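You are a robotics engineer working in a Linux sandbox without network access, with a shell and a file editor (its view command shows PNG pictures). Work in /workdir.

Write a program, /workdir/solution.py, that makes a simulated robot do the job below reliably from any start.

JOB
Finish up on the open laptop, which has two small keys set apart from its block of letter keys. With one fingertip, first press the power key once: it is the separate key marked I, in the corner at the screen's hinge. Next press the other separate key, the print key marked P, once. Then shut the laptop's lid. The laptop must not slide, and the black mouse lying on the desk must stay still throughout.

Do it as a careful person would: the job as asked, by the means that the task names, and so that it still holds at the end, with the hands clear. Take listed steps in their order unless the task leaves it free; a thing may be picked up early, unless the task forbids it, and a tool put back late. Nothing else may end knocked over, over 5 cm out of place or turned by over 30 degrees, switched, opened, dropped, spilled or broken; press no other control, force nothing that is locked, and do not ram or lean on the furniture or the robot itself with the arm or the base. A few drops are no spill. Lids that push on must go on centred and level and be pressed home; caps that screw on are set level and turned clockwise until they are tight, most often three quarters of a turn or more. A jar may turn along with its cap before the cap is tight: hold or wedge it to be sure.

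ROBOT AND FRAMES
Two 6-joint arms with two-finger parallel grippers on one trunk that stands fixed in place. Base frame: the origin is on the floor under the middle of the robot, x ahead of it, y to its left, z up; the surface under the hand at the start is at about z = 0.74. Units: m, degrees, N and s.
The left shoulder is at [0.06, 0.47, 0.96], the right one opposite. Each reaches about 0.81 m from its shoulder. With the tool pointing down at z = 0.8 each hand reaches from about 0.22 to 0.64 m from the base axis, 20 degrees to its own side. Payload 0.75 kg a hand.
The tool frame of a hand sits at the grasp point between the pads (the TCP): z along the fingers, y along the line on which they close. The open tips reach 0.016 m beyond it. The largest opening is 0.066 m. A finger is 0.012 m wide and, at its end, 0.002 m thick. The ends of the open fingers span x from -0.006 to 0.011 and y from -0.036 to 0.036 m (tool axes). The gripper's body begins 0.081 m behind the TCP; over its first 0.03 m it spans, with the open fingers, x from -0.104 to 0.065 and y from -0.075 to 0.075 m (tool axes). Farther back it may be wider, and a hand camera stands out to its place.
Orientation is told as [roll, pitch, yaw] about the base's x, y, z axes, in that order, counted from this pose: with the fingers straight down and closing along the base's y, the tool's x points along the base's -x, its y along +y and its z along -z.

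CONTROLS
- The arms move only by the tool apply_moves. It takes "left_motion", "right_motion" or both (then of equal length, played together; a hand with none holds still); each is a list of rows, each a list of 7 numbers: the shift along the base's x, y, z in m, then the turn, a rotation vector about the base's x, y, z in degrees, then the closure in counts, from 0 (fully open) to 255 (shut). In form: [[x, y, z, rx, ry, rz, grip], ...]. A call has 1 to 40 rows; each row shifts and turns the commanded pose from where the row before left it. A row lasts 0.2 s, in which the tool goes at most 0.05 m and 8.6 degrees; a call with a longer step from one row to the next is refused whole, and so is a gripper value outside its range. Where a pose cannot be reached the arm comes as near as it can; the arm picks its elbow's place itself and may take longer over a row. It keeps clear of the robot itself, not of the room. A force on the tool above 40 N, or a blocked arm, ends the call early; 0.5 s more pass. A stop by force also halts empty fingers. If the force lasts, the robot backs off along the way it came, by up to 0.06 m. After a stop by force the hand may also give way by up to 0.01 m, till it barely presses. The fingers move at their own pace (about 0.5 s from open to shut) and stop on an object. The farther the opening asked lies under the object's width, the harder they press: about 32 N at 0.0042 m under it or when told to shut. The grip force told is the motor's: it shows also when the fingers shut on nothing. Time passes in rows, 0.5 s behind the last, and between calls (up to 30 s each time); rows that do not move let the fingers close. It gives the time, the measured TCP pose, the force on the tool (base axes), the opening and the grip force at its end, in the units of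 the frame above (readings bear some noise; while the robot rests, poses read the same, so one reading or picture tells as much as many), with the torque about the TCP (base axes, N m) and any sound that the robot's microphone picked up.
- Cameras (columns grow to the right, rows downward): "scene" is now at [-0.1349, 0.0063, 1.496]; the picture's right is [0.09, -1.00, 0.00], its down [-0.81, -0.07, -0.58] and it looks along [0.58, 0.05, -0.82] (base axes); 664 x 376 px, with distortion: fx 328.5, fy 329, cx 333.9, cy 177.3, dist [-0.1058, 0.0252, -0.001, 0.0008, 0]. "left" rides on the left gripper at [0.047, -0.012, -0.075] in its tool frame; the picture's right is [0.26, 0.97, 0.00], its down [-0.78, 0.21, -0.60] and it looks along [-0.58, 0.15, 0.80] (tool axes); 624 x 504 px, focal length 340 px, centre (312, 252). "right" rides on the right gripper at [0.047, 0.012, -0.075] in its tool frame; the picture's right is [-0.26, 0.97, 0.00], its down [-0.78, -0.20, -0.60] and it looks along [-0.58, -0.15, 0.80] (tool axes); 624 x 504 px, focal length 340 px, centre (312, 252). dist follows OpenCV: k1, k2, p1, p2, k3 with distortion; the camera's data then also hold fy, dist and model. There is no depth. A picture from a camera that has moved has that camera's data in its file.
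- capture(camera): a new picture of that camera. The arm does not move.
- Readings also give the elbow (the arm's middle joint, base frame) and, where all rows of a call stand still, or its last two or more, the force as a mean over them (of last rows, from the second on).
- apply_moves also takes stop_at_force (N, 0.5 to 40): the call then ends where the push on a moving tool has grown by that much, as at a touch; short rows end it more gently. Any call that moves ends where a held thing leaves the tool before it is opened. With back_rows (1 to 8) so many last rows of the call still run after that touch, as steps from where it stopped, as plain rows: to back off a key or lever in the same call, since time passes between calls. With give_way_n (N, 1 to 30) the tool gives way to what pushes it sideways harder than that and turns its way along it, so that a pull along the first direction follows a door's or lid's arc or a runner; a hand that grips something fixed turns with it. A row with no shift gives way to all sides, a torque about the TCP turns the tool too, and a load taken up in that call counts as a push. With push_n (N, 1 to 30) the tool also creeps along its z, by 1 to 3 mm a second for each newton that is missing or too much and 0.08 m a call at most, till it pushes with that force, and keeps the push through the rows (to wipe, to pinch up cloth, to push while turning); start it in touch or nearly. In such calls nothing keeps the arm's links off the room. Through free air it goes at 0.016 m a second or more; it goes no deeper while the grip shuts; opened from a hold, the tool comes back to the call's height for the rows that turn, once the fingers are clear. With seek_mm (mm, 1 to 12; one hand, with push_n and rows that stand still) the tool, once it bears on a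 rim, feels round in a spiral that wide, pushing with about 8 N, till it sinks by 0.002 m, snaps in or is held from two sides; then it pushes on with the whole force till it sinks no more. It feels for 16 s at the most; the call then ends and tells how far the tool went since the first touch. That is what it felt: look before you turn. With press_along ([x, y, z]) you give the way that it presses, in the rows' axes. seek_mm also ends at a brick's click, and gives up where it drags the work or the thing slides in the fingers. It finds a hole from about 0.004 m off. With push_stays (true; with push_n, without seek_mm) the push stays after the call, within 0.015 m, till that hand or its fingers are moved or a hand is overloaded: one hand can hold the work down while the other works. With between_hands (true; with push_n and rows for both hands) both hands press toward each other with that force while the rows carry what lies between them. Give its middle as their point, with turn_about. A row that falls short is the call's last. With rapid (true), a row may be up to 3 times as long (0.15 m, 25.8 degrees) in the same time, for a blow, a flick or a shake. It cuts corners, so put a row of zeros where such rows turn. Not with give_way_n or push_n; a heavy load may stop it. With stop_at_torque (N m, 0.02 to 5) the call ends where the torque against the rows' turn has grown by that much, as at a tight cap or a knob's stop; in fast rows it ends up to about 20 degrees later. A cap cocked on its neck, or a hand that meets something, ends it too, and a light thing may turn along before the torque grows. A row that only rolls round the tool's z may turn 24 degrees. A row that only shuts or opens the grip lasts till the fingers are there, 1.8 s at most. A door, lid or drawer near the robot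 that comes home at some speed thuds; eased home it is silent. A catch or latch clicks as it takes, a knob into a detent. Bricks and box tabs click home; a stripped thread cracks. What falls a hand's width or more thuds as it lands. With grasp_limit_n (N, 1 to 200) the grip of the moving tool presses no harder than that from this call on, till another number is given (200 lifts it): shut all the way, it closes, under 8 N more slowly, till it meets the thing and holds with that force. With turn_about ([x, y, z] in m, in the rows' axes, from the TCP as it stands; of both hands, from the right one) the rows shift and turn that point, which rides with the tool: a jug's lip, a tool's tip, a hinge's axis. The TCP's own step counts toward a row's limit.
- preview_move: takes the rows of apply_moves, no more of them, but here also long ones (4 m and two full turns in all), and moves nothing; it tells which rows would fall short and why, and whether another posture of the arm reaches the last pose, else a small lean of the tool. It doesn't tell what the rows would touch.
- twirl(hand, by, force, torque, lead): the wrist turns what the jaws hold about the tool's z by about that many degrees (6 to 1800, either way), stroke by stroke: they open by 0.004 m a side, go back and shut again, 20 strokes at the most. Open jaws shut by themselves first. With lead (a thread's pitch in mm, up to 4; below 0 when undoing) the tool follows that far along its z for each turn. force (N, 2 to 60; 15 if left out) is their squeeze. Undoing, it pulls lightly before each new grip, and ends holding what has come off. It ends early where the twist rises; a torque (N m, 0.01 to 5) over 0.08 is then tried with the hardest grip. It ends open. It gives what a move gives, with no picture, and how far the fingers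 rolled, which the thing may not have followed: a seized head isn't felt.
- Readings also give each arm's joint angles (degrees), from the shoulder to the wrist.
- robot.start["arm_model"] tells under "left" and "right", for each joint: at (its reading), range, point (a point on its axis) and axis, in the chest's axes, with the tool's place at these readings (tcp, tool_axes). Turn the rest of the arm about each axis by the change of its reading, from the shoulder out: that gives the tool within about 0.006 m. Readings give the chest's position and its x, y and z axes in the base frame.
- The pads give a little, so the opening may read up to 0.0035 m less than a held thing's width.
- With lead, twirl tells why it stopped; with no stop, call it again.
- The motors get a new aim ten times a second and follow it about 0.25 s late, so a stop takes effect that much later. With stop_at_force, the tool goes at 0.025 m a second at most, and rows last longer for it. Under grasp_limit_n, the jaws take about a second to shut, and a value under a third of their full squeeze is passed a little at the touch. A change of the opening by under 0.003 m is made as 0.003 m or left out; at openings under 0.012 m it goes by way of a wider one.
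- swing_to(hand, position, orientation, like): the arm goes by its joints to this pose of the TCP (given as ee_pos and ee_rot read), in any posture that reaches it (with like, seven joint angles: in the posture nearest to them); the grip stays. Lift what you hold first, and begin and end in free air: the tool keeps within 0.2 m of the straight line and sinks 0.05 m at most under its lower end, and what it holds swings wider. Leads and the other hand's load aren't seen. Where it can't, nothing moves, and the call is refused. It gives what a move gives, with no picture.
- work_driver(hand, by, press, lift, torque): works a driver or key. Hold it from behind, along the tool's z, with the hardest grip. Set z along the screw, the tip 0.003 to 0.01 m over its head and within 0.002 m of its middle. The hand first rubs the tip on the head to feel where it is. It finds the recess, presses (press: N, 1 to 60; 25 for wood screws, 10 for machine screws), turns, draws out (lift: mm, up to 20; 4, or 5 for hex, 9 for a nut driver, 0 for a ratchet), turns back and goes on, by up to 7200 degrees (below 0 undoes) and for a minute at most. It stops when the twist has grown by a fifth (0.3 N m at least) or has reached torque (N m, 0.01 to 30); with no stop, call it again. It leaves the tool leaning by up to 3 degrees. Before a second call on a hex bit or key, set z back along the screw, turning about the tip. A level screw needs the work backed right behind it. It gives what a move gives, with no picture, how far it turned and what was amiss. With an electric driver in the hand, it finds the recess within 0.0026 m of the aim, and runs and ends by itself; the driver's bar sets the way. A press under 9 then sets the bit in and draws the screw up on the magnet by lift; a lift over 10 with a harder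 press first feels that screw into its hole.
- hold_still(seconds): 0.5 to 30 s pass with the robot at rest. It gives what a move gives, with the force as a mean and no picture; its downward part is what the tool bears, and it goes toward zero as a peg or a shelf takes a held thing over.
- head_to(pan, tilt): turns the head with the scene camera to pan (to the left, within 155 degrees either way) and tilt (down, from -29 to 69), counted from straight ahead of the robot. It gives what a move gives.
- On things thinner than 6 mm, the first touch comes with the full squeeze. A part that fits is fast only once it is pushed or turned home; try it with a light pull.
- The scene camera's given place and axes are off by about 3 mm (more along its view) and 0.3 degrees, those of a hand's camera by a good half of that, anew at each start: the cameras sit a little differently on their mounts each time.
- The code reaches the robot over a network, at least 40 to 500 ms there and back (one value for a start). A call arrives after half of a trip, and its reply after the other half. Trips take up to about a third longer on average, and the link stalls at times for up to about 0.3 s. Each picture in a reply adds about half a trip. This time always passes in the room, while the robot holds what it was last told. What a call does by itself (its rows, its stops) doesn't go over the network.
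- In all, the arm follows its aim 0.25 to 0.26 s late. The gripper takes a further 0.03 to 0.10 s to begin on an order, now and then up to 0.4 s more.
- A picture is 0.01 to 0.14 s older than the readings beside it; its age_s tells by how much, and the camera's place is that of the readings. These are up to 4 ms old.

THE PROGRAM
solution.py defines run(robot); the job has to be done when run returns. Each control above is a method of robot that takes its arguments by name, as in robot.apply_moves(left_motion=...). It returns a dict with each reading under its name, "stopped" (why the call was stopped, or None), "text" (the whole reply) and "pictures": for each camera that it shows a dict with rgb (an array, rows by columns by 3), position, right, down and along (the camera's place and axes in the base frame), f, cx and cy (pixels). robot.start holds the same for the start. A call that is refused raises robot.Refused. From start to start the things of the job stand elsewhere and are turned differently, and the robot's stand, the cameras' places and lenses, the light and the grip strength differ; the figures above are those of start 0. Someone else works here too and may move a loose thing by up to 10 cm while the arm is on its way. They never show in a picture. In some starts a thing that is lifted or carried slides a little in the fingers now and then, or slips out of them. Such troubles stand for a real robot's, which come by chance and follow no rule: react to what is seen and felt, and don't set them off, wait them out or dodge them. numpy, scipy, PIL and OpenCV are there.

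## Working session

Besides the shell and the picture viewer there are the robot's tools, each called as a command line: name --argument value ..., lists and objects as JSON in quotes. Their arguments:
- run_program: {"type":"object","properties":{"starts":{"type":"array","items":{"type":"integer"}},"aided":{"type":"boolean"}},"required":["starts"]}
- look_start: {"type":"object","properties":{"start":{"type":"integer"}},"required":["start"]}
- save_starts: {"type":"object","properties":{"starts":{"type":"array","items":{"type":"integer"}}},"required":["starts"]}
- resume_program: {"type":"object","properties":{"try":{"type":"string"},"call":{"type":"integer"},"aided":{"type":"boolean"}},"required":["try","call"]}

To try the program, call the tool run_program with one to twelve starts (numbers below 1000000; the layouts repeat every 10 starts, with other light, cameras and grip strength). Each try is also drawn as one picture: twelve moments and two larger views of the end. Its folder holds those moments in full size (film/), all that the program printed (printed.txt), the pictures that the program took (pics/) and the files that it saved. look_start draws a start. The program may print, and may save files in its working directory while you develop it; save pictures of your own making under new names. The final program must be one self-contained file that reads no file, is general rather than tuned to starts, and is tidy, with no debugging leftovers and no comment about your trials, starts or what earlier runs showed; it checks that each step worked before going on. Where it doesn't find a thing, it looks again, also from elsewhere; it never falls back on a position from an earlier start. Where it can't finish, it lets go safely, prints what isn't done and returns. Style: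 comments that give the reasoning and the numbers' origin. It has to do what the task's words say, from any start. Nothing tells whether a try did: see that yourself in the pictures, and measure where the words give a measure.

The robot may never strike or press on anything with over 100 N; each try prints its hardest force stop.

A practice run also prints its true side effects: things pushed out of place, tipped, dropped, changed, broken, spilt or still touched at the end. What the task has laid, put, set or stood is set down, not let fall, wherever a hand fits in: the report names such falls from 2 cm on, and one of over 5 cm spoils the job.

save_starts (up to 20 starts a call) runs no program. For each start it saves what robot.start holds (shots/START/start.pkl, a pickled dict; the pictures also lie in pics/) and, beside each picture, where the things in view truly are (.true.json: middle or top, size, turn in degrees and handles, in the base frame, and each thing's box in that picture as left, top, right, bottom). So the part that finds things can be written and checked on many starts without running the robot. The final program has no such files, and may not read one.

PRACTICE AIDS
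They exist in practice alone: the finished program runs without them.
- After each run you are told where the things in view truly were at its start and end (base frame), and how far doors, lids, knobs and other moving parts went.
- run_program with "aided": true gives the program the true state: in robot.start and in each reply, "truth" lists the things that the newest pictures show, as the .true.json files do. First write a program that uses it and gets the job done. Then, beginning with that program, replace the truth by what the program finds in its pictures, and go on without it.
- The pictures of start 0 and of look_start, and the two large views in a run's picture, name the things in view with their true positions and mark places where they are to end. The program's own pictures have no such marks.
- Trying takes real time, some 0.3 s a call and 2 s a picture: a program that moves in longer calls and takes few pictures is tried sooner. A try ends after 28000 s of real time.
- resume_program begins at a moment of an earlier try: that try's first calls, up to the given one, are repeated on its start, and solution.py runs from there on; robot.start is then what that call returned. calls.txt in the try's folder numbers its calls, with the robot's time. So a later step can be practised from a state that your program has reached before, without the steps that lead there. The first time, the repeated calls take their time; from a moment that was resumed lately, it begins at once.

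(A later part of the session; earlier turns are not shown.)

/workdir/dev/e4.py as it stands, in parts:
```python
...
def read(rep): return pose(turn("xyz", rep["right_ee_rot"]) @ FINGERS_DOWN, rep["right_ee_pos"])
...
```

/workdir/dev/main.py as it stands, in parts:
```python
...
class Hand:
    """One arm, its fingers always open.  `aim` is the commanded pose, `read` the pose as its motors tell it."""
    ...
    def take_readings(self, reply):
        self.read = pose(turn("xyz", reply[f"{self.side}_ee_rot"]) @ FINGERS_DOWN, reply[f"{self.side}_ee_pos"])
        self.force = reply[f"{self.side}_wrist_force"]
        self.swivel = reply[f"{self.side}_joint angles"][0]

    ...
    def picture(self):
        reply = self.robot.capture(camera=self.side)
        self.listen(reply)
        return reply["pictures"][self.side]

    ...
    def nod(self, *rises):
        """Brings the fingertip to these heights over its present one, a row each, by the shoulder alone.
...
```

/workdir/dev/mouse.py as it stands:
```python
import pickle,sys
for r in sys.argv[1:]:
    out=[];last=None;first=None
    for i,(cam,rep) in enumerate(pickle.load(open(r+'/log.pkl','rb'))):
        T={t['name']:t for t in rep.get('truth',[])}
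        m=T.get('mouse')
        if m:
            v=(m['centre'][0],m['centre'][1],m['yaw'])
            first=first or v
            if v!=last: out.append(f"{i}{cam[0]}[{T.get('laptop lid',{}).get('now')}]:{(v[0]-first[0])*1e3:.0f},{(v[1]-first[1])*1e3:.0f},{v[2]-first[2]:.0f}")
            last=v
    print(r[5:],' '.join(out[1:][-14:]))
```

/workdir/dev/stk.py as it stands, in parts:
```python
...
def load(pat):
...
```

```bash
cd /workdir; ls runs | tail -5; ls runs/*050* | head -30; cat dev/litchk.py
```

```text
050_start115
050_start116
050_start117
050_start118
050_start119
runs/050_start110:
calls.txt
film
film.png
pics
printed.txt
solution.py

runs/050_start111:
calls.txt
film
film.png
pics
printed.txt
solution.py

runs/050_start112:
calls.txt
film
film.png
pics
printed.txt
solution.py

runs/050_start113:
calls.txt
film
film.png
pics
printed.txt
import sys,glob,json
exec(open('/workdir/dev/main.py').read())
from PIL import Image
def margin(p,r):
    cam=inv(r[0])@camera_pose(p); im=brightness(p)
    sc=on_lid(r[1], np.linspace(0.025, 0.06, 8)[:, None], np.linspace(-0.14, 0, 20), behind=0.0); dk=np.linspace([0.1, -0.13, 0.0], [0.1, 0.0, 0.0], 20)
    a,b=(np.nanmedian(sample(im,project(p,cam,q))) for q in (sc,dk)); return a-b
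for pat in sys.argv[1:]:
  for run in sorted(glob.glob(f'runs/{pat}*')):
    out=[]
    for f in sorted(glob.glob(run+'/pics/*scene.png'))[1:]:
        j=json.load(open(f[:-3]+'json')); j['rgb']=np.array(Image.open(f).convert('RGB')); r=open_laptop_in(j)
        out.append('shut' if r is None else f"{'LIT' if r[2] else 'dark'}({margin(j,r):+.2f})")
    print(run[-3:],*out)
```

```bash
cd /workdir; for r in 047_start103 050_start115 050_start112 050_start117 050_start119; do echo == $r; cat runs/$r/printed.txt; cut -c1-260 runs/$r/calls.txt | grep -n -i -B3 -A3 "stop" | head -40; done
```

```text
== 047_start103
While trying to press the power key: the right arm fell short (stopped in row 1 (right hand): the force on the tool passed its limit at 40 N (the readings are from after the stop); the commanded pose is now the measured one).
While trying to shut the lid: the left arm fell short (stopped in row 2 (left hand): the force on the tool passed its limit at 40 N (the readings are from after the stop); the commanded pose is now the measured one).
Each key was pressed once and the lid is shut.
== 050_start115
While trying to press the power key: the right arm fell short (stopped in row 1 (right hand): the force on the tool passed its limit at 40 N (the readings are from after the stop); the commanded pose is now the measured one).
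Each key was pressed once and the lid is shut.
== 050_start112
While trying to press the print key: the right arm fell short (stopped in row 1 (right hand): the force on the tool passed its limit at 40 N (the readings are from after the stop); the commanded pose is now the measured one).
Each key was pressed once and the lid is shut.
== 050_start117
While trying to press the print key: the right arm fell short (stopped in row 1 (right hand): the force on the tool passed its limit at 40 N (the readings are from after the stop); the commanded pose is now the measured one).
Each key was pressed once and the lid is shut.
== 050_start119
Not as asked, and not to be undone by more presses: the print key clicked 2 times in its one stroke.
```

```bash
cd /workdir; for r in 047_start103 050_start115 050_start112; do echo == $r; head -c 6000 runs/$r/calls.txt | cut -c1-200 | sed -n 1,60p; done
```

```text
== 047_start103
1 2.4 s apply_moves
2 3.3 s swing_to
3 5.8 s apply_moves
4 6.7 s swing_to
5 6.9 s capture
6 7.8 s capture
7 10.0 s apply_moves
8 10.2 s capture
9 12.2 s apply_moves
10 12.3 s capture
11 14.5 s apply_moves
12 14.7 s capture
13 17.8 s apply_moves
14 17.9 s capture
15 18.4 s capture
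16 21.4 s apply_moves
17 21.6 s capture
18 23.9 s apply_moves
19 24.1 s capture
20 25.6 s apply_moves
21 25.7 s capture
22 27.0 s apply_moves
23 27.4 s capture
24 28.4 s apply_moves
25 28.6 s capture
26 30.4 s apply_moves
27 30.6 s capture
28 31.9 s apply_moves
29 40.2 s apply_moves
30 41.2 s swing_to
31 41.4 s capture
32 42.3 s capture
33 44.4 s apply_moves
34 44.6 s capture
35 46.6 s apply_moves
36 46.8 s capture
37 48.9 s apply_moves
38 49.1 s capture
39 52.1 s apply_moves
40 52.2 s capture
41 52.6 s capture
42 55.5 s apply_moves
43 55.7 s capture
44 57.7 s apply_moves
45 57.9 s capture
46 59.3 s apply_moves
47 59.5 s capture
48 60.7 s apply_moves
49 60.9 s capture
50 62.0 s apply_moves
51 62.1 s capture
52 64.1 s apply_moves
53 64.2 s capture
54 65.3 s apply_moves
55 66.5 s apply_moves
56 74.3 s apply_moves
57 75.2 s swing_to
58 75.4 s capture
59 79.1 s apply_moves
60 79.3 s capture
== 050_start115
1 2.2 s apply_moves
2 3.2 s swing_to
3 6.0 s apply_moves
4 7.0 s swing_to
5 7.3 s capture
6 8.3 s capture
7 10.6 s apply_moves
8 10.9 s capture
9 13.0 s apply_moves
10 13.2 s capture
11 15.5 s apply_moves
12 15.8 s capture
13 18.9 s apply_moves
14 19.2 s capture
15 19.8 s capture
16 22.7 s apply_moves
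17 23.0 s capture
18 25.2 s apply_moves
19 25.5 s capture
20 27.1 s apply_moves
21 27.4 s capture
22 28.6 s apply_moves
23 28.8 s capture
24 30.0 s apply_moves
25 30.2 s capture
26 32.2 s apply_moves
27 32.5 s capture
28 33.9 s apply_moves
29 41.9 s apply_moves
30 42.9 s swing_to
31 43.2 s capture
32 44.1 s capture
33 46.4 s apply_moves
34 46.6 s capture
35 48.8 s apply_moves
36 49.0 s capture
37 51.3 s apply_moves
38 51.6 s capture
39 54.7 s apply_moves
40 54.9 s capture
41 55.5 s capture
42 58.6 s apply_moves
43 58.8 s capture
44 61.1 s apply_moves
45 61.4 s capture
46 62.9 s apply_moves
47 63.2 s capture
48 64.3 s apply_moves
49 64.6 s capture
50 65.8 s apply_moves
51 66.1 s capture
52 68.1 s apply_moves
53 68.4 s capture
54 69.6 s apply_moves
55 70.7 s apply_moves
56 78.5 s apply_moves
57 79.5 s swing_to
58 79.8 s capture
59 83.5 s apply_moves
60 83.8 s capture
== 050_start112
1 2.6 s apply_moves
2 3.4 s swing_to
3 5.3 s apply_moves
4 6.1 s swing_to
5 6.2 s capture
6 6.8 s capture
7 8.8 s apply_moves
8 8.9 s capture
9 10.7 s apply_moves
10 10.7 s capture
11 12.7 s apply_moves
12 12.8 s capture
13 15.2 s apply_moves
14 15.2 s capture
15 15.4 s capture
16 18.1 s apply_moves
17 18.2 s capture
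18 20.1 s apply_moves
19 20.1 s capture
20 21.4 s apply_moves
21 21.4 s capture
22 22.5 s apply_moves
23 22.5 s capture
24 23.4 s apply_moves
25 23.4 s capture
26 25.1 s apply_moves
27 25.1 s capture
28 25.9 s apply_moves
29 26.9 s apply_moves
30 26.9 s capture
31 29.7 s apply_moves
32 29.8 s capture
33 31.8 s apply_moves
34 31.8 s capture
35 33.3 s apply_moves
36 33.4 s capture
37 34.2 s apply_moves
38 34.3 s capture
39 35.1 s apply_moves
40 35.2 s capture
41 36.9 s apply_moves
42 36.9 s capture
43 38.1 s apply_moves
44 46.4 s apply_moves
45 47.3 s swing_to
46 47.3 s capture
47 50.7 s apply_moves
48 50.8 s capture
49 52.8 s apply_moves
50 54.1 s apply_moves
51 54.1 s capture
52 56.1 s apply_moves
53 64.7 s apply_moves
54 69.3 s apply_moves
55 71.0 s apply_moves
56 72.4 s apply_moves
57 73.5 s apply_moves
58 74.5 s apply_moves
59 75.5 s apply_moves
60 76.4 s apply_moves
```

```bash
cd /workdir; cat dev/wrap.py; cat dev/brief.sh; echo; cat dev/exp48.py
```

```text
# ---- development wrapper
import pickle
np.set_printoptions(precision=1, suppress=True, linewidth=170)
NOTES = []
def note(*a):
    NOTES.append(' '.join(f'{x:.2f}' if isinstance(x, (float, np.floating)) else str(x) for x in a))
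class Spy:
    def __init__(s, r):
        s.r = r; s.start = r.start; s.Refused = r.Refused; s.log = []; s.last = r.start
    def __getattr__(s, n):
        def call(**k):
            rep = getattr(s.r, n)(**k)
            heard = [l for l in rep['text'].split('\n') if l.startswith('heard')]
            if heard: note('   ', heard[0], 'call', len(s.log))
            if rep.get('stopped'): note('STOPPED', rep['stopped'])
            if 'time' in rep: s.last = rep
            if n == 'capture':
                rep['reading'] = {a: b for a, b in s.last.items() if a not in ('pictures', 'truth')}
                s.log.append((k['camera'], rep))
            return rep
        return call
def _tr(robot):
    T = {t['name']: t for t in robot.last.get('truth', [])}
    return 'lid %s' % T.get('laptop lid', {}).get('now') if T else ''
def _after(cls, name, fn):
    old = getattr(cls, name)
    def new(self, *a, **k):
        try: r = old(self, *a, **k)
        except Exception as e: note('EXC in', name, repr(e)); raise
        fn(self, r, *a); return r
    setattr(cls, name, new)
_look = Guide.look
def look(self, reach=FOLLOWING):
    before = self.tip()
    r = _look(self, reach)
    note(f'#{len(self.hand.robot.log)-1} tip', self.tip() * 1e3, 'change', (self.tip() - before) * 1e3, _tr(self.hand.robot))
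    return r
Guide.look = look
_after(KeyPresser, 'hover', lambda s, r, key: note('HOVER', (s.guide.tip() - key) * 1e3, 'rot', Rotation.from_matrix(s.guide.tool()[:3, :3] @ PRESS_TURN.T).as_rotvec(degrees=True)))
def _lid(tag):
    def f(s, r, *a):
        t = s.guide.tip() - HINGE
        note(tag, 'angle', s.angle, 'lean', s.lean, s.hand.side, 'r', norm(t[[0, 2]]) * 1e3, 'ang', np.degrees(np.arctan2(t[2], -t[0])), 'y', t[1] * 1e3, 'h', (t[2] - LID_THICKNESS) * 1e3, s.hand.force, _tr(s.hand.robot))
    return f
for _n in ('survey', 'follow', 'ease_home'): _after(LidCloser, _n, _lid(_n.upper()))
_find = find_laptop
def find_laptop(robot):
    r = _find(robot); note('FOUND', r[0][:3, 3] * 1e3, r[1], _tr(robot)); return r
_run = run
def run(robot):
    spy = Spy(robot)
    try: _run(spy)
    finally:
        pickle.dump(spy.log, open('log.pkl', 'wb')); open('notes.txt', 'w').write('\n'.join(NOTES) + '\n')
for d in runs/$1*; do echo "== $d $(grep -E "HOVER|heard" $d/notes.txt | sed 's/rot.*//; s/call.*//; s/HOVER//; s/ *heard://' | tr '\n' ' ')"; grep -E "FOLLOW|EASE|EXC|STOP" $d/notes.txt | tail -n +3 | sed 's/angle.*left//; s/angle.*right//' | cut -c1-100; done; python dev/mouse.py runs/$1*


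def run(robot):
    global PUSH_Y, SPIRAL
    hands = Hand(robot, "left"), Hand(robot, "right")
    park_all(robot, hands)
    rng = np.random.default_rng(int(robot.start['right_ee_pos'][0] * 1e4))
    C = LidCloser(robot, hands); fresh = True; troubles = 0
    def T(n): return {t['name']: t for t in robot.last.get('truth', [])}.get(n, {})
    def lid(): return T('laptop lid')['now']
    def M(): m = T('mouse'); return np.array([m['centre'][0] * 1e3, m['centre'][1] * 1e3, m['yaw']])
    def hook(a, back=0.0):
        axis = np.cross(HINGE - carry(inv(C.guide.laptop), C.hand.shoulder), UP)
        R = spin(axis / norm(axis) * np.radians(max(C.lean, 25))) @ turn("z", -90) @ FINGERS_DOWN
        return placed(R, FINGERTIP * [1, -1, 1] + [0, 0, back - 0.022], on_lid(a, LID_LENGTH, PUSH_Y, 0.0))
    for k in range(COUNT):
        if k % len(PLAN) == 0: order = rng.permutation(len(PLAN))
        V = PLAN[order[k % len(PLAN)]]
        try:
            if fresh or k % 4 == 0:
                PUSH_Y = 0.10; park_all(robot, hands); C.survey(0); robot.capture(camera="scene"); robot.log[:] = []; fresh = False
            PUSH_Y, SPIRAL = V['y'], V['spiral']
            C.angle = lid(); start = C.angle + RUN_UP
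            for C.lean in range(15, 41, 5):
                if all(C.hand.reaches(C.guide.laptop @ C.tool_at(start, b)) for b in (0, 0.07)): break
            C.follow([C.tool_at(start, 0.07)], 0.03)
            m0, a0 = M(), lid()
            C.follow([C.tool_at(start)], 0.012); m1 = M()
            C.follow([C.tool_at(a) for a in V['angles'](start, C.angle)], 0.03)
            t = C.guide.tip() - HINGE
            note('CYC', V['name'], k, C.lean, a0, lid(), norm(t[[0, 2]]) * 1e3, *(m1 - m0), *(M() - m0))
            a = lid(); m2 = M()
            C.follow([C.tool_at(a + 8), hook(a - 7, 0.06), hook(a - 7)], 0.025)
            C.follow([hook(b) for b in np.arange(a - 7, 99, 4.0)] + [hook(99)], 0.03)
            b = 99
            for _ in range(2):
                if lid() < 98.5: b += min(100 - lid(), 6); C.follow([hook(b)], 0.01)
            C.follow([hook(b - 8), hook(b - 8, 0.08)], 0.03)
            note('OPN', lid(), *(M() - m2))
            if lid() < 85: break
        except (Trouble, robot.Refused, KeyError) as e:
            note('RES', repr(e)[:90]); fresh = True; troubles += 1
            if troubles > 3: break
    park_all(robot, hands)
def ang(step): return lambda start, angle: np.r_[np.arange(start, angle - 5, -step / 2), np.arange(angle - 5, 35, -step), 35]
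PLAN = [dict(name=f'{s} {y} {r}', y=y, spiral=((30, 110), (r, 0.222)), angles=ang(s)) for s in (2.0, 5.0) for y in (0.10, 0.0) for r in (0.188, 0.16)]
COUNT = 32
```

```bash
cd /workdir; diff dev/final_v1.py dev/main.py; cat > solution.py <<'EOF'
def run(robot):
    print(robot.start["text"])
    print([ (t['name'], t.get('now')) for t in robot.start.get("truth", [])])
    r = robot.capture(camera="right")
    print(r["text"][:600])
    r = robot.capture(camera="scene")
    print([ (t['name'], t.get('now')) for t in r.get("truth", [])])
EOF
```

```text
170a171,179
> def screen_is_lit(picture, camera, angle):
>     """Whether the foot of the screen, by the power key, is brighter than the deck before it."""
>     image = brightness(picture)
>     screen = on_lid(angle, np.linspace(0.025, 0.06, 8)[:, None], np.linspace(-0.14, 0, 20), behind=0.0)
>     deck = np.linspace([0.1, -0.13, 0.0], [0.1, 0.0, 0.0], 20)
>     screen, deck = (np.nanmedian(sample(image, project(picture, camera, points))) for points in (screen, deck))
>     return screen > deck
> 
> 
172c181
<     """The laptop's frame and its lid's angle if the scene picture shows it open, else None."""
---
>     """The laptop's frame, its lid's angle and whether its screen is lit; None unless the picture shows it open."""
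178,179c187,191
<     angle = lid_angle_in(picture, inv(frame) @ camera_pose(picture), np.arange(65, 135, 0.5), skew=2)
<     return (frame, angle) if score > 0.65 and angle is not None else None
---
>     camera = inv(frame) @ camera_pose(picture)
>     angle = lid_angle_in(picture, camera, np.arange(65, 135, 0.5), skew=2)
>     if score < 0.65 or angle is None:
>         return None
>     return frame, angle, screen_is_lit(picture, camera, angle)
312,320d323
< def screen_is_lit(picture, camera, angle):
<     """Whether the foot of the screen is brighter than the deck before it; for a hand over the power key."""
<     image = brightness(picture)
<     screen = on_lid(angle, np.linspace(0.025, 0.06, 8)[:, None], np.linspace(-0.14, 0, 20), behind=0.0)
<     deck = np.linspace([0.1, -0.13, 0.0], [0.1, 0.0, 0.0], 20)
<     screen, deck = (np.nanmedian(sample(image, project(picture, camera, points))) for points in (screen, deck))
<     return screen > deck
< 
< 
490c493
<     """Presses keys with one open finger of the right hand."""
---
>     """Presses keys with one open finger of the right hand.  A key that has answered is never pressed again."""
495c498,499
<         self.pressed, self.doubts = set(), []
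---
>         self.clicks = {"power": 0, "print": 0}
>         self.left_dark = False
500c504
<         laptop, self.lid_angle = find_laptop(hand.robot)
---
>         laptop, self.lid_angle, _ = find_laptop(hand.robot)
534,537c538,539
<     def press(self, name, key, attempt):
<         """One stroke; a key that has answered is never pressed again, whatever happens afterward."""
<         if name in self.pressed:
<             return
---
>     def stroke(self, name, key, attempt):
>         """One stroke at the key; its clicks are counted even if a stop cuts it short."""
547,557c549,578
<             if hand.clicks > before:
<                 self.pressed.add(name)
<             if hand.clicks > before + 1:
<                 self.doubts.append(f"the {name} key clicked {hand.clicks - before} times in its one stroke")
<         if key is POWER_KEY:
<             if screen_is_lit(hand.picture(), self.guide.camera(), self.lid_angle):
<                 self.pressed.add(name)
<             elif name in self.pressed:
<                 self.doubts.append("the screen is dark although the power key clicked")
<         if name not in self.pressed:
<             raise Trouble(f"the {name} key did not answer")
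---
>             self.clicks[name] += hand.clicks - before
> 
>     def screen_lit(self):
>         """Asks the hand's camera, or the scene camera while the hand is parked."""
>         if self.hand.parked:
>             return find_laptop(self.hand.robot)[2]
>         return screen_is_lit(self.hand.picture(), self.guide.camera(), self.lid_angle)
> 
>     def press_power(self, attempt):
>         # An attempt that was cut short may have lit the screen without a click being heard.
>         if not (self.clicks["power"] or attempt > 0 and self.screen_lit()):
>             self.stroke("power", POWER_KEY, attempt)
>         if not self.screen_lit():
>             if not self.clicks["power"]:
>                 raise Trouble("the power key did not answer")
>             self.left_dark = True
> 
>     def press_print(self, attempt):
>         if not self.clicks["print"]:
>             self.stroke("print", PRINT_KEY, attempt)
>         if not self.clicks["print"]:
>             raise Trouble("the print key did not answer")
> 
>     def faults(self):
>         """What shows that a key may have counted more than once."""
>         faults = [f"the {name} key clicked {count} times in its one stroke"
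>                   for name, count in self.clicks.items() if count > 1]
>         if self.left_dark:
>             faults.append("the screen stayed dark although the power key clicked")
>         return faults
596c617
<         laptop, self.angle = find_laptop(self.robot)
---
>         laptop, self.angle, _ = find_laptop(self.robot)
690,691c711,712
<     steps = {"press the power key": lambda attempt: presser.press("power", POWER_KEY, attempt),
<              "press the print key": lambda attempt: presser.press("print", PRINT_KEY, attempt),
---
>     steps = {"press the power key": presser.press_power,
>              "press the print key": presser.press_print,
701,703c722,724
<     if presser.doubts:
<         print(f"Not as asked, and not to be undone by more presses: {'; '.join(presser.doubts)}.")
<     if not left_to_do and not presser.doubts:
---
>     if faults := presser.faults():
>         print(f"Not as asked, and not to be undone by more presses: {'; '.join(faults)}.")
>     if not left_to_do and not faults:
```

resume_program --try "047_start103" --call 28 --aided true

```text
start 103: the program ran to its end; ended at 33 s after 2 calls; force stops 1, the hardest at 40 N; side effects: laptop power is still touched; picture: runs/051_start103/film.png
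truly, at the start (base frame, m): laptop power key middle [0.472, -0.07, 0.759], slid to -0.0 (shut 0.0, open 0.003); laptop print key middle [0.41, -0.07, 0.759], slid to -0.0 (shut 0.0, open 0.003); laptop lid middle [0.524, 0.08, 0.88], turned to 100.1 degrees (shut 0.0, open 105.0); mouse middle [0.319, -0.184, 0.76], turned 131.0 degrees; laptop middle [0.38, 0.08, 0.751], turned -90.0 degrees; desk mat middle [0.38, 0.0, 0.741], turned -90.0 degrees; pattern sheet middle [0.46, -0.015, 0.74], its own corners [[0.562, -0.093, 0.74], [0.568, 0.055, 0.74], [0.358, 0.063, 0.74], [0.352, -0.085, 0.74]], 100% lying open; laptop cord middle [0.513, 0.225, 0.745]
truly, at the end (base frame, m): laptop power key middle [0.473, -0.07, 0.756], slid to 0.003 (shut 0.0, open 0.003); laptop print key middle [0.411, -0.07, 0.759], slid to -0.0 (shut 0.0, open 0.003); laptop lid middle [0.525, 0.08, 0.88], turned to 100.7 degrees (shut 0.0, open 105.0); mouse middle [0.321, -0.185, 0.76], turned 132.0 degrees; desk mat middle [0.38, 0.0, 0.741], turned -90.0 degrees; laptop middle [0.38, 0.08, 0.751], turned -90.0 degrees; bank card middle [0.69, -0.12, 0.74], turned 8.0 degrees; card reader cancel key middle [0.653, -0.214, 0.766], slid to -0.0 (shut 0.0, open 0.003); card reader zero key middle [0.653, -0.23, 0.766], slid to -0.0 (shut 0.0, open 0.003); card reader seven key middle [0.669, -0.214, 0.769], slid to -0.0 (shut 0.0, open 0.003); laptop cord middle [0.513, 0.225, 0.745]; card reader eight key middle [0.669, -0.23, 0.769], slid to -0.0 (shut 0.0, open 0.003); card reader four key middle [0.685, -0.214, 0.772], slid to -0.0 (shut 0.0, open 0.003); card reader five key middle [0.685, -0.23, 0.772], slid to -0.0 (shut 0.0, open 0.003); card reader two key middle [0.702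, -0.23, 0.775], slid to -0.0 (shut 0.0, open 0.003); brush water cup middle [0.515, -0.365, 0.781], turned 0.0 degrees
truly, parts that move: laptop power key slides from 0 (shut) to 3 (open) mm: -0 at the start, -0 to 3 on the way, 3 at the end; laptop print key slides from 0 (shut) to 3 (open) mm: -0 at the start, -0 to -0 on the way, -0 at the end; laptop lid turns from 0 (shut) to 105 (open) degrees: 100.1 at the start, 100.1 to 100.7 on the way, 100.7 at the end; card reader cancel key slides from 0 (shut) to 3 (open) mm: -0 at the start, -0 to -0 on the way, -0 at the end; card reader zero key slides from 0 (shut) to 3 (open) mm: -0 at the start, -0 to -0 on the way, -0 at the end; card reader seven key slides from 0 (shut) to 3 (open) mm: -0 at the start, -0 to -0 on the way, -0 at the end; card reader enter key slides from 0 (shut) to 3 (open) mm: -0 at the start, -0 to -0 on the way, -0 at the end; card reader eight key slides from 0 (shut) to 3 (open) mm: -0 at the start, -0 to -0 on the way, -0 at the end
time: 31.9
left_ee_pos: [0.2406, 0.3093, 1.1152]
left_ee_rot: [0.6, 0.9, 0.3]
left_wrist_force: [-0.7, -0.8, -0.8]
left_moment: [0.12, -0.01, 0.05]
left_gripper_width: 0.066
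left_finger_force: 0.1
left_joint angles: [41.5, -20.6, 0.0, 100.4, 0.2, 101.3, 41.8]
left_elbow: [0.0228, 0.503, 1.2619]
right_ee_pos: [0.4572, -0.0398, 0.7809]
right_ee_rot: [-12.3, 22.9, -169.6]
right_wrist_force: [-1.2, -0.4, 1.0]
right_moment: [-0.17, -0.11, -0.01]
right_gripper_width: 0.066
right_finger_force: 0.1
right_joint angles: [48.6, 44.6, 0.0, 80.2, -8.0, 29.9, -138.2]
right_elbow: [0.227, -0.28, 1.1318]
right joints allow a turn about the tool's z of: [310.0, -30.0]
chest position: [-0.0, -0.0, 0.9598]
chest axes: [[1.0, 0.0, 0.0001], [0.0, 1.0, 0.0], [-0.0001, 0.0, 1.0]]
head pan, tilt: [-11.7, 45.6]
heard: click
stops so far: 1, the hardest at 40 N
stopped in row 1 (right hand): the force on the tool passed its limit at 40 N (the readings are from after the stop); the commanded pose is now the measured one
[('laptop power key', 0.003), ('laptop print key', -0.0), ('laptop lid', 100.7), ('mouse', None), ('pattern sheet', None), ('desk mat', None), ('laptop', None), ('bank card', None), ('card reader cancel key', -0.0), ('card reader zero key', -0.0), ('card reader seven key', -0.0), ('laptop cord', None), ('card reader eight key', -0.0), ('card reader enter key', -0.0), ('card reader four key', -0.0), ('card reader nine key', -0.0)]
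taken
[('laptop power key', 0.003), ('laptop print key', -0.0), ('laptop lid', 100.7), ('mouse', None), ('desk mat', None), ('laptop', None), ('bank card', None), ('card reader cancel key', -0.0), ('card reader zero key', -0.0), ('card reader seven key', -0.0), ('laptop cord', None), ('card reader eight key', -0.0), ('card reader four key', -0.0), ('card reader five key', -0.0), ('card reader two key', -0.0), ('brush water cup', None)]
```

resume_program --try "050_start115" --call 28 --aided true

```text
start 115: the program ran to its end; ended at 35 s after 2 calls; force stops 1, the hardest at 40 N; side effects: laptop power is still touched; picture: runs/052_start115/film.png
truly, at the start (base frame, m): laptop power key middle [0.472, -0.07, 0.759], slid to -0.0 (shut 0.0, open 0.003); laptop print key middle [0.41, -0.07, 0.759], slid to -0.0 (shut 0.0, open 0.003); laptop lid middle [0.524, 0.08, 0.88], turned to 100.1 degrees (shut 0.0, open 105.0); mouse middle [0.334, -0.213, 0.76], turned 178.0 degrees; desk mat middle [0.38, 0.0, 0.741], turned -90.0 degrees; laptop middle [0.38, 0.08, 0.751], turned -90.0 degrees; laptop cord middle [0.513, 0.225, 0.745]
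truly, at the end (base frame, m): laptop power key middle [0.472, -0.07, 0.756], slid to 0.003 (shut 0.0, open 0.003); laptop print key middle [0.41, -0.07, 0.759], slid to -0.0 (shut 0.0, open 0.003); laptop lid middle [0.525, 0.08, 0.88], turned to 101.1 degrees (shut 0.0, open 105.0); mouse middle [0.334, -0.214, 0.76], turned 178.0 degrees; desk mat middle [0.38, -0.001, 0.742], turned -90.0 degrees; laptop middle [0.38, 0.08, 0.751], turned -90.0 degrees; bank card middle [0.69, -0.12, 0.74], turned 8.0 degrees; laptop cord middle [0.513, 0.225, 0.745]; brush water cup middle [0.515, -0.365, 0.781], turned 0.0 degrees; card reader middle [0.72, -0.236, 0.767], turned -90.0 degrees; card reader cord middle [0.78, -0.336, 0.786]; newspaper middle [0.56, 0.52, 0.896], its own corners [[0.436, 0.712, 0.896], [0.429, 0.332, 0.896], [0.684, 0.328, 0.897], [0.691, 0.708, 0.897]], 100% lying open
truly, parts that move: laptop power key slides from 0 (shut) to 3 (open) mm: -0 at the start, -0 to 3 on the way, 3 at the end; laptop print key slides from 0 (shut) to 3 (open) mm: -0 at the start, -0 to -0 on the way, -0 at the end; laptop lid turns from 0 (shut) to 105 (open) degrees: 100.1 at the start, 100.1 to 101.1 on the way, 101.1 at the end; card reader cancel key slides from 0 (shut) to 3 (open) mm: -0 at the start, -0 to -0 on the way, -0 at the end; card reader zero key slides from 0 (shut) to 3 (open) mm: -0 at the start, -0 to -0 on the way, -0 at the end; card reader seven key slides from 0 (shut) to 3 (open) mm: -0 at the start, -0 to -0 on the way, -0 at the end; card reader enter key slides from 0 (shut) to 3 (open) mm: -0 at the start, -0 to -0 on the way, -0 at the end; card reader eight key slides from 0 (shut) to 3 (open) mm: -0 at the start, -0 to -0 on the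 way, -0 at the end
time: 33.9
left_ee_pos: [0.2404, 0.3101, 1.1165]
left_ee_rot: [0.5, 0.5, 0.1]
left_wrist_force: [-0.1, -1.1, 2.0]
left_moment: [0.11, 0.18, 0.0]
left_gripper_width: 0.066
left_finger_force: 0.1
left_joint angles: [41.6, -20.9, 0.0, 100.3, 0.0, 101.3, 41.6]
left_elbow: [0.022, 0.5043, 1.2619]
right_ee_pos: [0.4638, -0.0541, 0.7803]
right_ee_rot: [-13.8, 18.5, -171.9]
right_wrist_force: [-6.5, -5.0, 0.9]
right_moment: [-0.04, -0.43, 0.02]
right_gripper_width: 0.0658
right_finger_force: 0.1
right_joint angles: [45.9, 44.6, 0.0, 79.3, 0.0, 33.1, -144.5]
right_elbow: [0.236, -0.2879, 1.132]
right joints allow a turn about the tool's z of: [320.0, -30.0]
chest position: [-0.0003, 0.0001, 0.96]
chest axes: [[1.0, 0.0, 0.0001], [0.0, 1.0, 0.0], [-0.0001, 0.0, 1.0]]
head pan, tilt: [5.9, 55.4]
heard: click
stops so far: 1, the hardest at 40 N
stopped in row 1 (right hand): the force on the tool passed its limit at 40 N (the readings are from after the stop); the commanded pose is now the measured one
[('laptop power key', 0.003), ('laptop print key', -0.0), ('laptop lid', 101.1), ('mouse', None), ('desk mat', None), ('laptop', None), ('bank card', None), ('card reader cancel key', -0.0), ('laptop cord', None), ('card reader zero key', -0.0), ('card reader seven key', -0.0), ('card reader eight key', -0.0), ('card reader enter key', -0.0), ('card reader four key', -0.0), ('card reader nine key', -0.0), ('card reader five key', -0.0)]
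taken
[('laptop power key', 0.003), ('laptop print key', -0.0), ('laptop lid', 101.1), ('mouse', None), ('desk mat', None), ('laptop', None), ('bank card', None), ('laptop cord', None), ('brush water cup', None), ('card reader', None), ('card reader cord', None), ('newspaper', None)]
```

View /workdir/runs/051_start103/film.png

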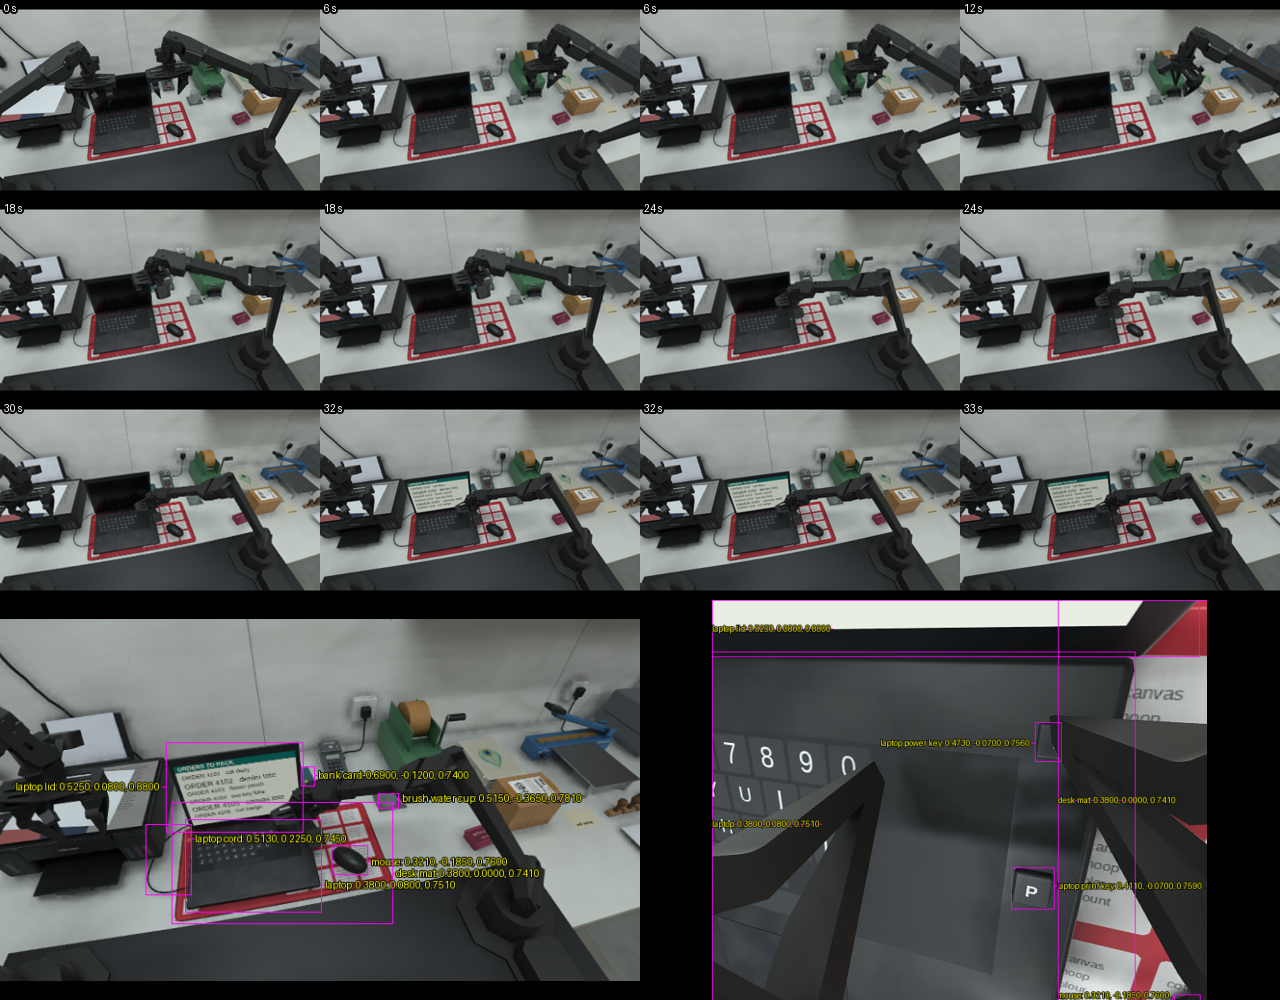

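```bash
cd /workdir; ls runs/051_start103/pics runs/052_start115/pics; cp dev/final_v1.py solution.py
```

```text
runs/051_start103/pics:
035_right.json
035_right.png
036_scene.json
036_scene.png

runs/052_start115/pics:
035_right.json
035_right.png
036_scene.json
036_scene.png
```

```bash
cd /workdir; ps aux --sort=-%cpu | head -5; python - <<'EOF'
import pickle,glob
f=sorted(glob.glob('shots/*/start.pkl'))[0]
s=pickle.load(open(f,'rb'))
m=s['arm_model']['right']
print(f); 
for k,v in m.items(): print(k,v)
print(s['chest position'])
EOF
```

```text
USER       PID %CPU %MEM    VSZ   RSS TTY      STAT START   TIME COMMAND
root         1  0.6  0.3  66536 13812 ?        S<Ll Dec26   7:39 /process_api --firecracker-init --addr 0.0.0.0:2024 --max-ws-buffer-size 32768 --block-local-connections --log-vsock-port 5002 --control-vsock-port 5001 --listen-vsock-port 2024 --tcp-readiness-only --auth-required
root     12122  0.3  0.0      0     0 ?        I    02:53   0:29 [kdamond.0]
root        15  0.0  0.0      0     0 ?        I    Dec26   0:07 [rcu_preempt]
shots/0/start.pkl
at [60.15, 16.95, 0.0, 54.38, 0.02, 109.28, 60.09]
range [[-175.0, 175.0], [-104.0, 70.0], [0.0, 0.0], [2.0, 178.0], [-175.0, 175.0], [-105.0, 126.0], [-175.0, 175.0]]
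point [[0.06, -0.47, -0.0481], [0.06, -0.47, 0.0], [0.06, -0.47, 0.0], [0.1319, -0.3447, 0.2696], [0.2262, -0.1804, 0.3336], [0.2733, -0.0982, 0.3657], [0.2727, -0.0992, 0.2609]]
axis [[0.0, 0.0, 1.0], [-0.8673, 0.4977, 0.0], [0.0, 0.0, 0.0], [-0.8673, 0.4977, 0.0], [0.4715, 0.8217, 0.3201], [-0.8674, 0.4976, 0.0004], [-0.0056, -0.009, -0.9999]]
slides [False, False, False, False, False, False, False]
tcp [0.2723, -0.1, 0.1659]
tool_axes [[-1.0, -0.0005, 0.0049], [-0.0005, 1.0, -0.009], [-0.0048, -0.009, -0.9999]]
[0.0001, 0.0001, 0.96]
```

```bash
cd /workdir; cat > dev/exp53.py <<'EOF'


def run(robot):
    h = Hand.__new__(Hand)
    h.robot, h.side, h.sign = robot, "right", -1
    h.model = {"at": [60.15], "axis": [[0.0, 0.0, 1.0], [-0.8673, 0.4977, 0.0]]}
    h.shoulder = np.array([0.06, -0.47, 0.96]); h.clicks = 0
    h.take_readings(robot.start); h.aim = h.read
    print(h.read[:3, 3])
    h.nod(0.035, 0.055)
    print("clicks in the lift", h.clicks, h.read[:3, 3])
    p = h.picture()
    print("clicks", h.clicks, "top of picture", p["rgb"][:40].mean())
EOF
cat dev/main.py dev/exp53.py > solution.py
```

```text
(no output)
```

resume_program --try "050_start115" --call 28

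```text
start 115: the program ran to its end; ended at 36 s after 2 calls; force stops 1, the hardest at 40 N; side effects: none; picture: runs/053_start115/film.png
truly, at the start (base frame, m): laptop power key middle [0.472, -0.07, 0.759], slid to -0.0 (shut 0.0, open 0.003); laptop print key middle [0.41, -0.07, 0.759], slid to -0.0 (shut 0.0, open 0.003); laptop lid middle [0.524, 0.08, 0.88], turned to 100.1 degrees (shut 0.0, open 105.0); mouse middle [0.334, -0.213, 0.76], turned 178.0 degrees; desk mat middle [0.38, 0.0, 0.741], turned -90.0 degrees; laptop middle [0.38, 0.08, 0.751], turned -90.0 degrees; laptop cord middle [0.513, 0.225, 0.745]
truly, at the end (base frame, m): laptop power key middle [0.472, -0.07, 0.759], slid to -0.0 (shut 0.0, open 0.003); laptop print key middle [0.41, -0.07, 0.759], slid to -0.0 (shut 0.0, open 0.003); laptop lid middle [0.526, 0.08, 0.88], turned to 101.1 degrees (shut 0.0, open 105.0); mouse middle [0.334, -0.214, 0.76], turned 178.0 degrees; desk mat middle [0.38, -0.001, 0.741], turned -90.0 degrees; laptop middle [0.38, 0.08, 0.751], turned -90.0 degrees; bank card middle [0.69, -0.12, 0.74], turned 8.0 degrees; laptop cord middle [0.513, 0.225, 0.745]; card reader middle [0.72, -0.236, 0.767], turned -90.0 degrees; brush water cup middle [0.515, -0.365, 0.781], turned 0.0 degrees; card reader cord middle [0.78, -0.336, 0.786]; newspaper middle [0.56, 0.52, 0.896], its own corners [[0.436, 0.712, 0.896], [0.429, 0.332, 0.896], [0.684, 0.328, 0.897], [0.691, 0.708, 0.897]], 100% lying open
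truly, parts that move: laptop power key slides from 0 (shut) to 3 (open) mm: -0 at the start, -0 to 3 on the way, -0 at the end; laptop print key slides from 0 (shut) to 3 (open) mm: -0 at the start, -0 to -0 on the way, -0 at the end; laptop lid turns from 0 (shut) to 105 (open) degrees: 100.1 at the start, 100.1 to 101.1 on the way, 101.1 at the end
[ 0.4638 -0.0541  0.7803]
clicks in the lift 0 [ 0.4718 -0.046   0.8182]
clicks 0 top of picture 219.89688835470085
```

resume_program --try "047_start103" --call 28

```text
start 103: the program ran to its end; ended at 33 s after 2 calls; force stops 1, the hardest at 40 N; side effects: none; picture: runs/054_start103/film.png
truly, at the start (base frame, m): laptop power key middle [0.472, -0.07, 0.759], slid to -0.0 (shut 0.0, open 0.003); laptop print key middle [0.41, -0.07, 0.759], slid to -0.0 (shut 0.0, open 0.003); laptop lid middle [0.524, 0.08, 0.88], turned to 100.1 degrees (shut 0.0, open 105.0); mouse middle [0.319, -0.184, 0.76], turned 131.0 degrees; laptop middle [0.38, 0.08, 0.751], turned -90.0 degrees; desk mat middle [0.38, 0.0, 0.741], turned -90.0 degrees; pattern sheet middle [0.46, -0.015, 0.74], its own corners [[0.562, -0.093, 0.74], [0.568, 0.055, 0.74], [0.358, 0.063, 0.74], [0.352, -0.085, 0.74]], 100% lying open; laptop cord middle [0.513, 0.225, 0.745]
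truly, at the end (base frame, m): laptop power key middle [0.473, -0.07, 0.759], slid to -0.0 (shut 0.0, open 0.003); laptop print key middle [0.411, -0.07, 0.759], slid to -0.0 (shut 0.0, open 0.003); laptop lid middle [0.525, 0.08, 0.88], turned to 100.7 degrees (shut 0.0, open 105.0); mouse middle [0.321, -0.185, 0.76], turned 132.0 degrees; desk mat middle [0.38, 0.0, 0.741], turned -90.0 degrees; laptop middle [0.38, 0.08, 0.751], turned -90.0 degrees; bank card middle [0.69, -0.12, 0.74], turned 8.0 degrees; laptop cord middle [0.513, 0.225, 0.745]; card reader middle [0.72, -0.236, 0.767], turned -90.0 degrees; brush water cup middle [0.515, -0.365, 0.781], turned 0.0 degrees; card reader cord middle [0.78, -0.336, 0.786]; newspaper middle [0.56, 0.52, 0.896], its own corners [[0.436, 0.712, 0.896], [0.429, 0.332, 0.896], [0.684, 0.328, 0.897], [0.691, 0.708, 0.897]], 100% lying open
truly, parts that move: laptop power key slides from 0 (shut) to 3 (open) mm: -0 at the start, -0 to 3 on the way, -0 at the end; laptop print key slides from 0 (shut) to 3 (open) mm: -0 at the start, -0 to -0 on the way, -0 at the end; laptop lid turns from 0 (shut) to 105 (open) degrees: 100.1 at the start, 100.1 to 100.7 on the way, 100.7 at the end
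[ 0.4572 -0.0398  0.7809]
clicks in the lift 0 [ 0.4638 -0.0322  0.8184]
clicks 0 top of picture 211.6108840811966
```

```bash
cd /workdir; sed -i 's/    h.nod(0.035, 0.055)/    h.move(shifted(h.aim, 0.09 * UP))/' solution.py; tail -8 solution.py
```

```text
    h.model = {"at": [60.15], "axis": [[0.0, 0.0, 1.0], [-0.8673, 0.4977, 0.0]]}
    h.shoulder = np.array([0.06, -0.47, 0.96]); h.clicks = 0
    h.take_readings(robot.start); h.aim = h.read
    print(h.read[:3, 3])
    h.move(shifted(h.aim, 0.09 * UP))
    print("clicks in the lift", h.clicks, h.read[:3, 3])
    p = h.picture()
    print("clicks", h.clicks, "top of picture", p["rgb"][:40].mean())
```

resume_program --try "047_start103" --call 28

```text
start 103: the program ran to its end; ended at 34 s after 2 calls; force stops 1, the hardest at 40 N; side effects: none; picture: runs/055_start103/film.png
truly, at the start (base frame, m): laptop power key middle [0.472, -0.07, 0.759], slid to -0.0 (shut 0.0, open 0.003); laptop print key middle [0.41, -0.07, 0.759], slid to -0.0 (shut 0.0, open 0.003); laptop lid middle [0.524, 0.08, 0.88], turned to 100.1 degrees (shut 0.0, open 105.0); mouse middle [0.319, -0.184, 0.76], turned 131.0 degrees; laptop middle [0.38, 0.08, 0.751], turned -90.0 degrees; desk mat middle [0.38, 0.0, 0.741], turned -90.0 degrees; pattern sheet middle [0.46, -0.015, 0.74], its own corners [[0.562, -0.093, 0.74], [0.568, 0.055, 0.74], [0.358, 0.063, 0.74], [0.352, -0.085, 0.74]], 100% lying open; laptop cord middle [0.513, 0.225, 0.745]
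truly, at the end (base frame, m): laptop power key middle [0.472, -0.07, 0.759], slid to -0.0 (shut 0.0, open 0.003); laptop print key middle [0.41, -0.07, 0.759], slid to -0.0 (shut 0.0, open 0.003); laptop lid middle [0.525, 0.08, 0.88], turned to 100.7 degrees (shut 0.0, open 105.0); mouse middle [0.32, -0.185, 0.76], turned 132.0 degrees; desk mat middle [0.38, 0.0, 0.741], turned -90.0 degrees; laptop middle [0.38, 0.08, 0.751], turned -90.0 degrees; laptop cord middle [0.513, 0.225, 0.745]; brush water cup middle [0.515, -0.365, 0.781], turned 0.0 degrees; card reader middle [0.72, -0.236, 0.767], turned -90.0 degrees; newspaper middle [0.56, 0.52, 0.896], its own corners [[0.436, 0.712, 0.896], [0.429, 0.332, 0.896], [0.684, 0.328, 0.897], [0.691, 0.708, 0.897]], 100% lying open; card reader cord middle [0.78, -0.336, 0.786]
truly, parts that move: laptop power key slides from 0 (shut) to 3 (open) mm: -0 at the start, -0 to 3 on the way, -0 at the end; laptop print key slides from 0 (shut) to 3 (open) mm: -0 at the start, -0 to -0 on the way, -0 at the end; laptop lid turns from 0 (shut) to 105 (open) degrees: 100.1 at the start, 100.1 to 100.7 on the way, 100.7 at the end
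[ 0.4572 -0.0398  0.7809]
clicks in the lift 0 [ 0.4557 -0.0409  0.8527]
clicks 0 top of picture 49.6129407051282
```

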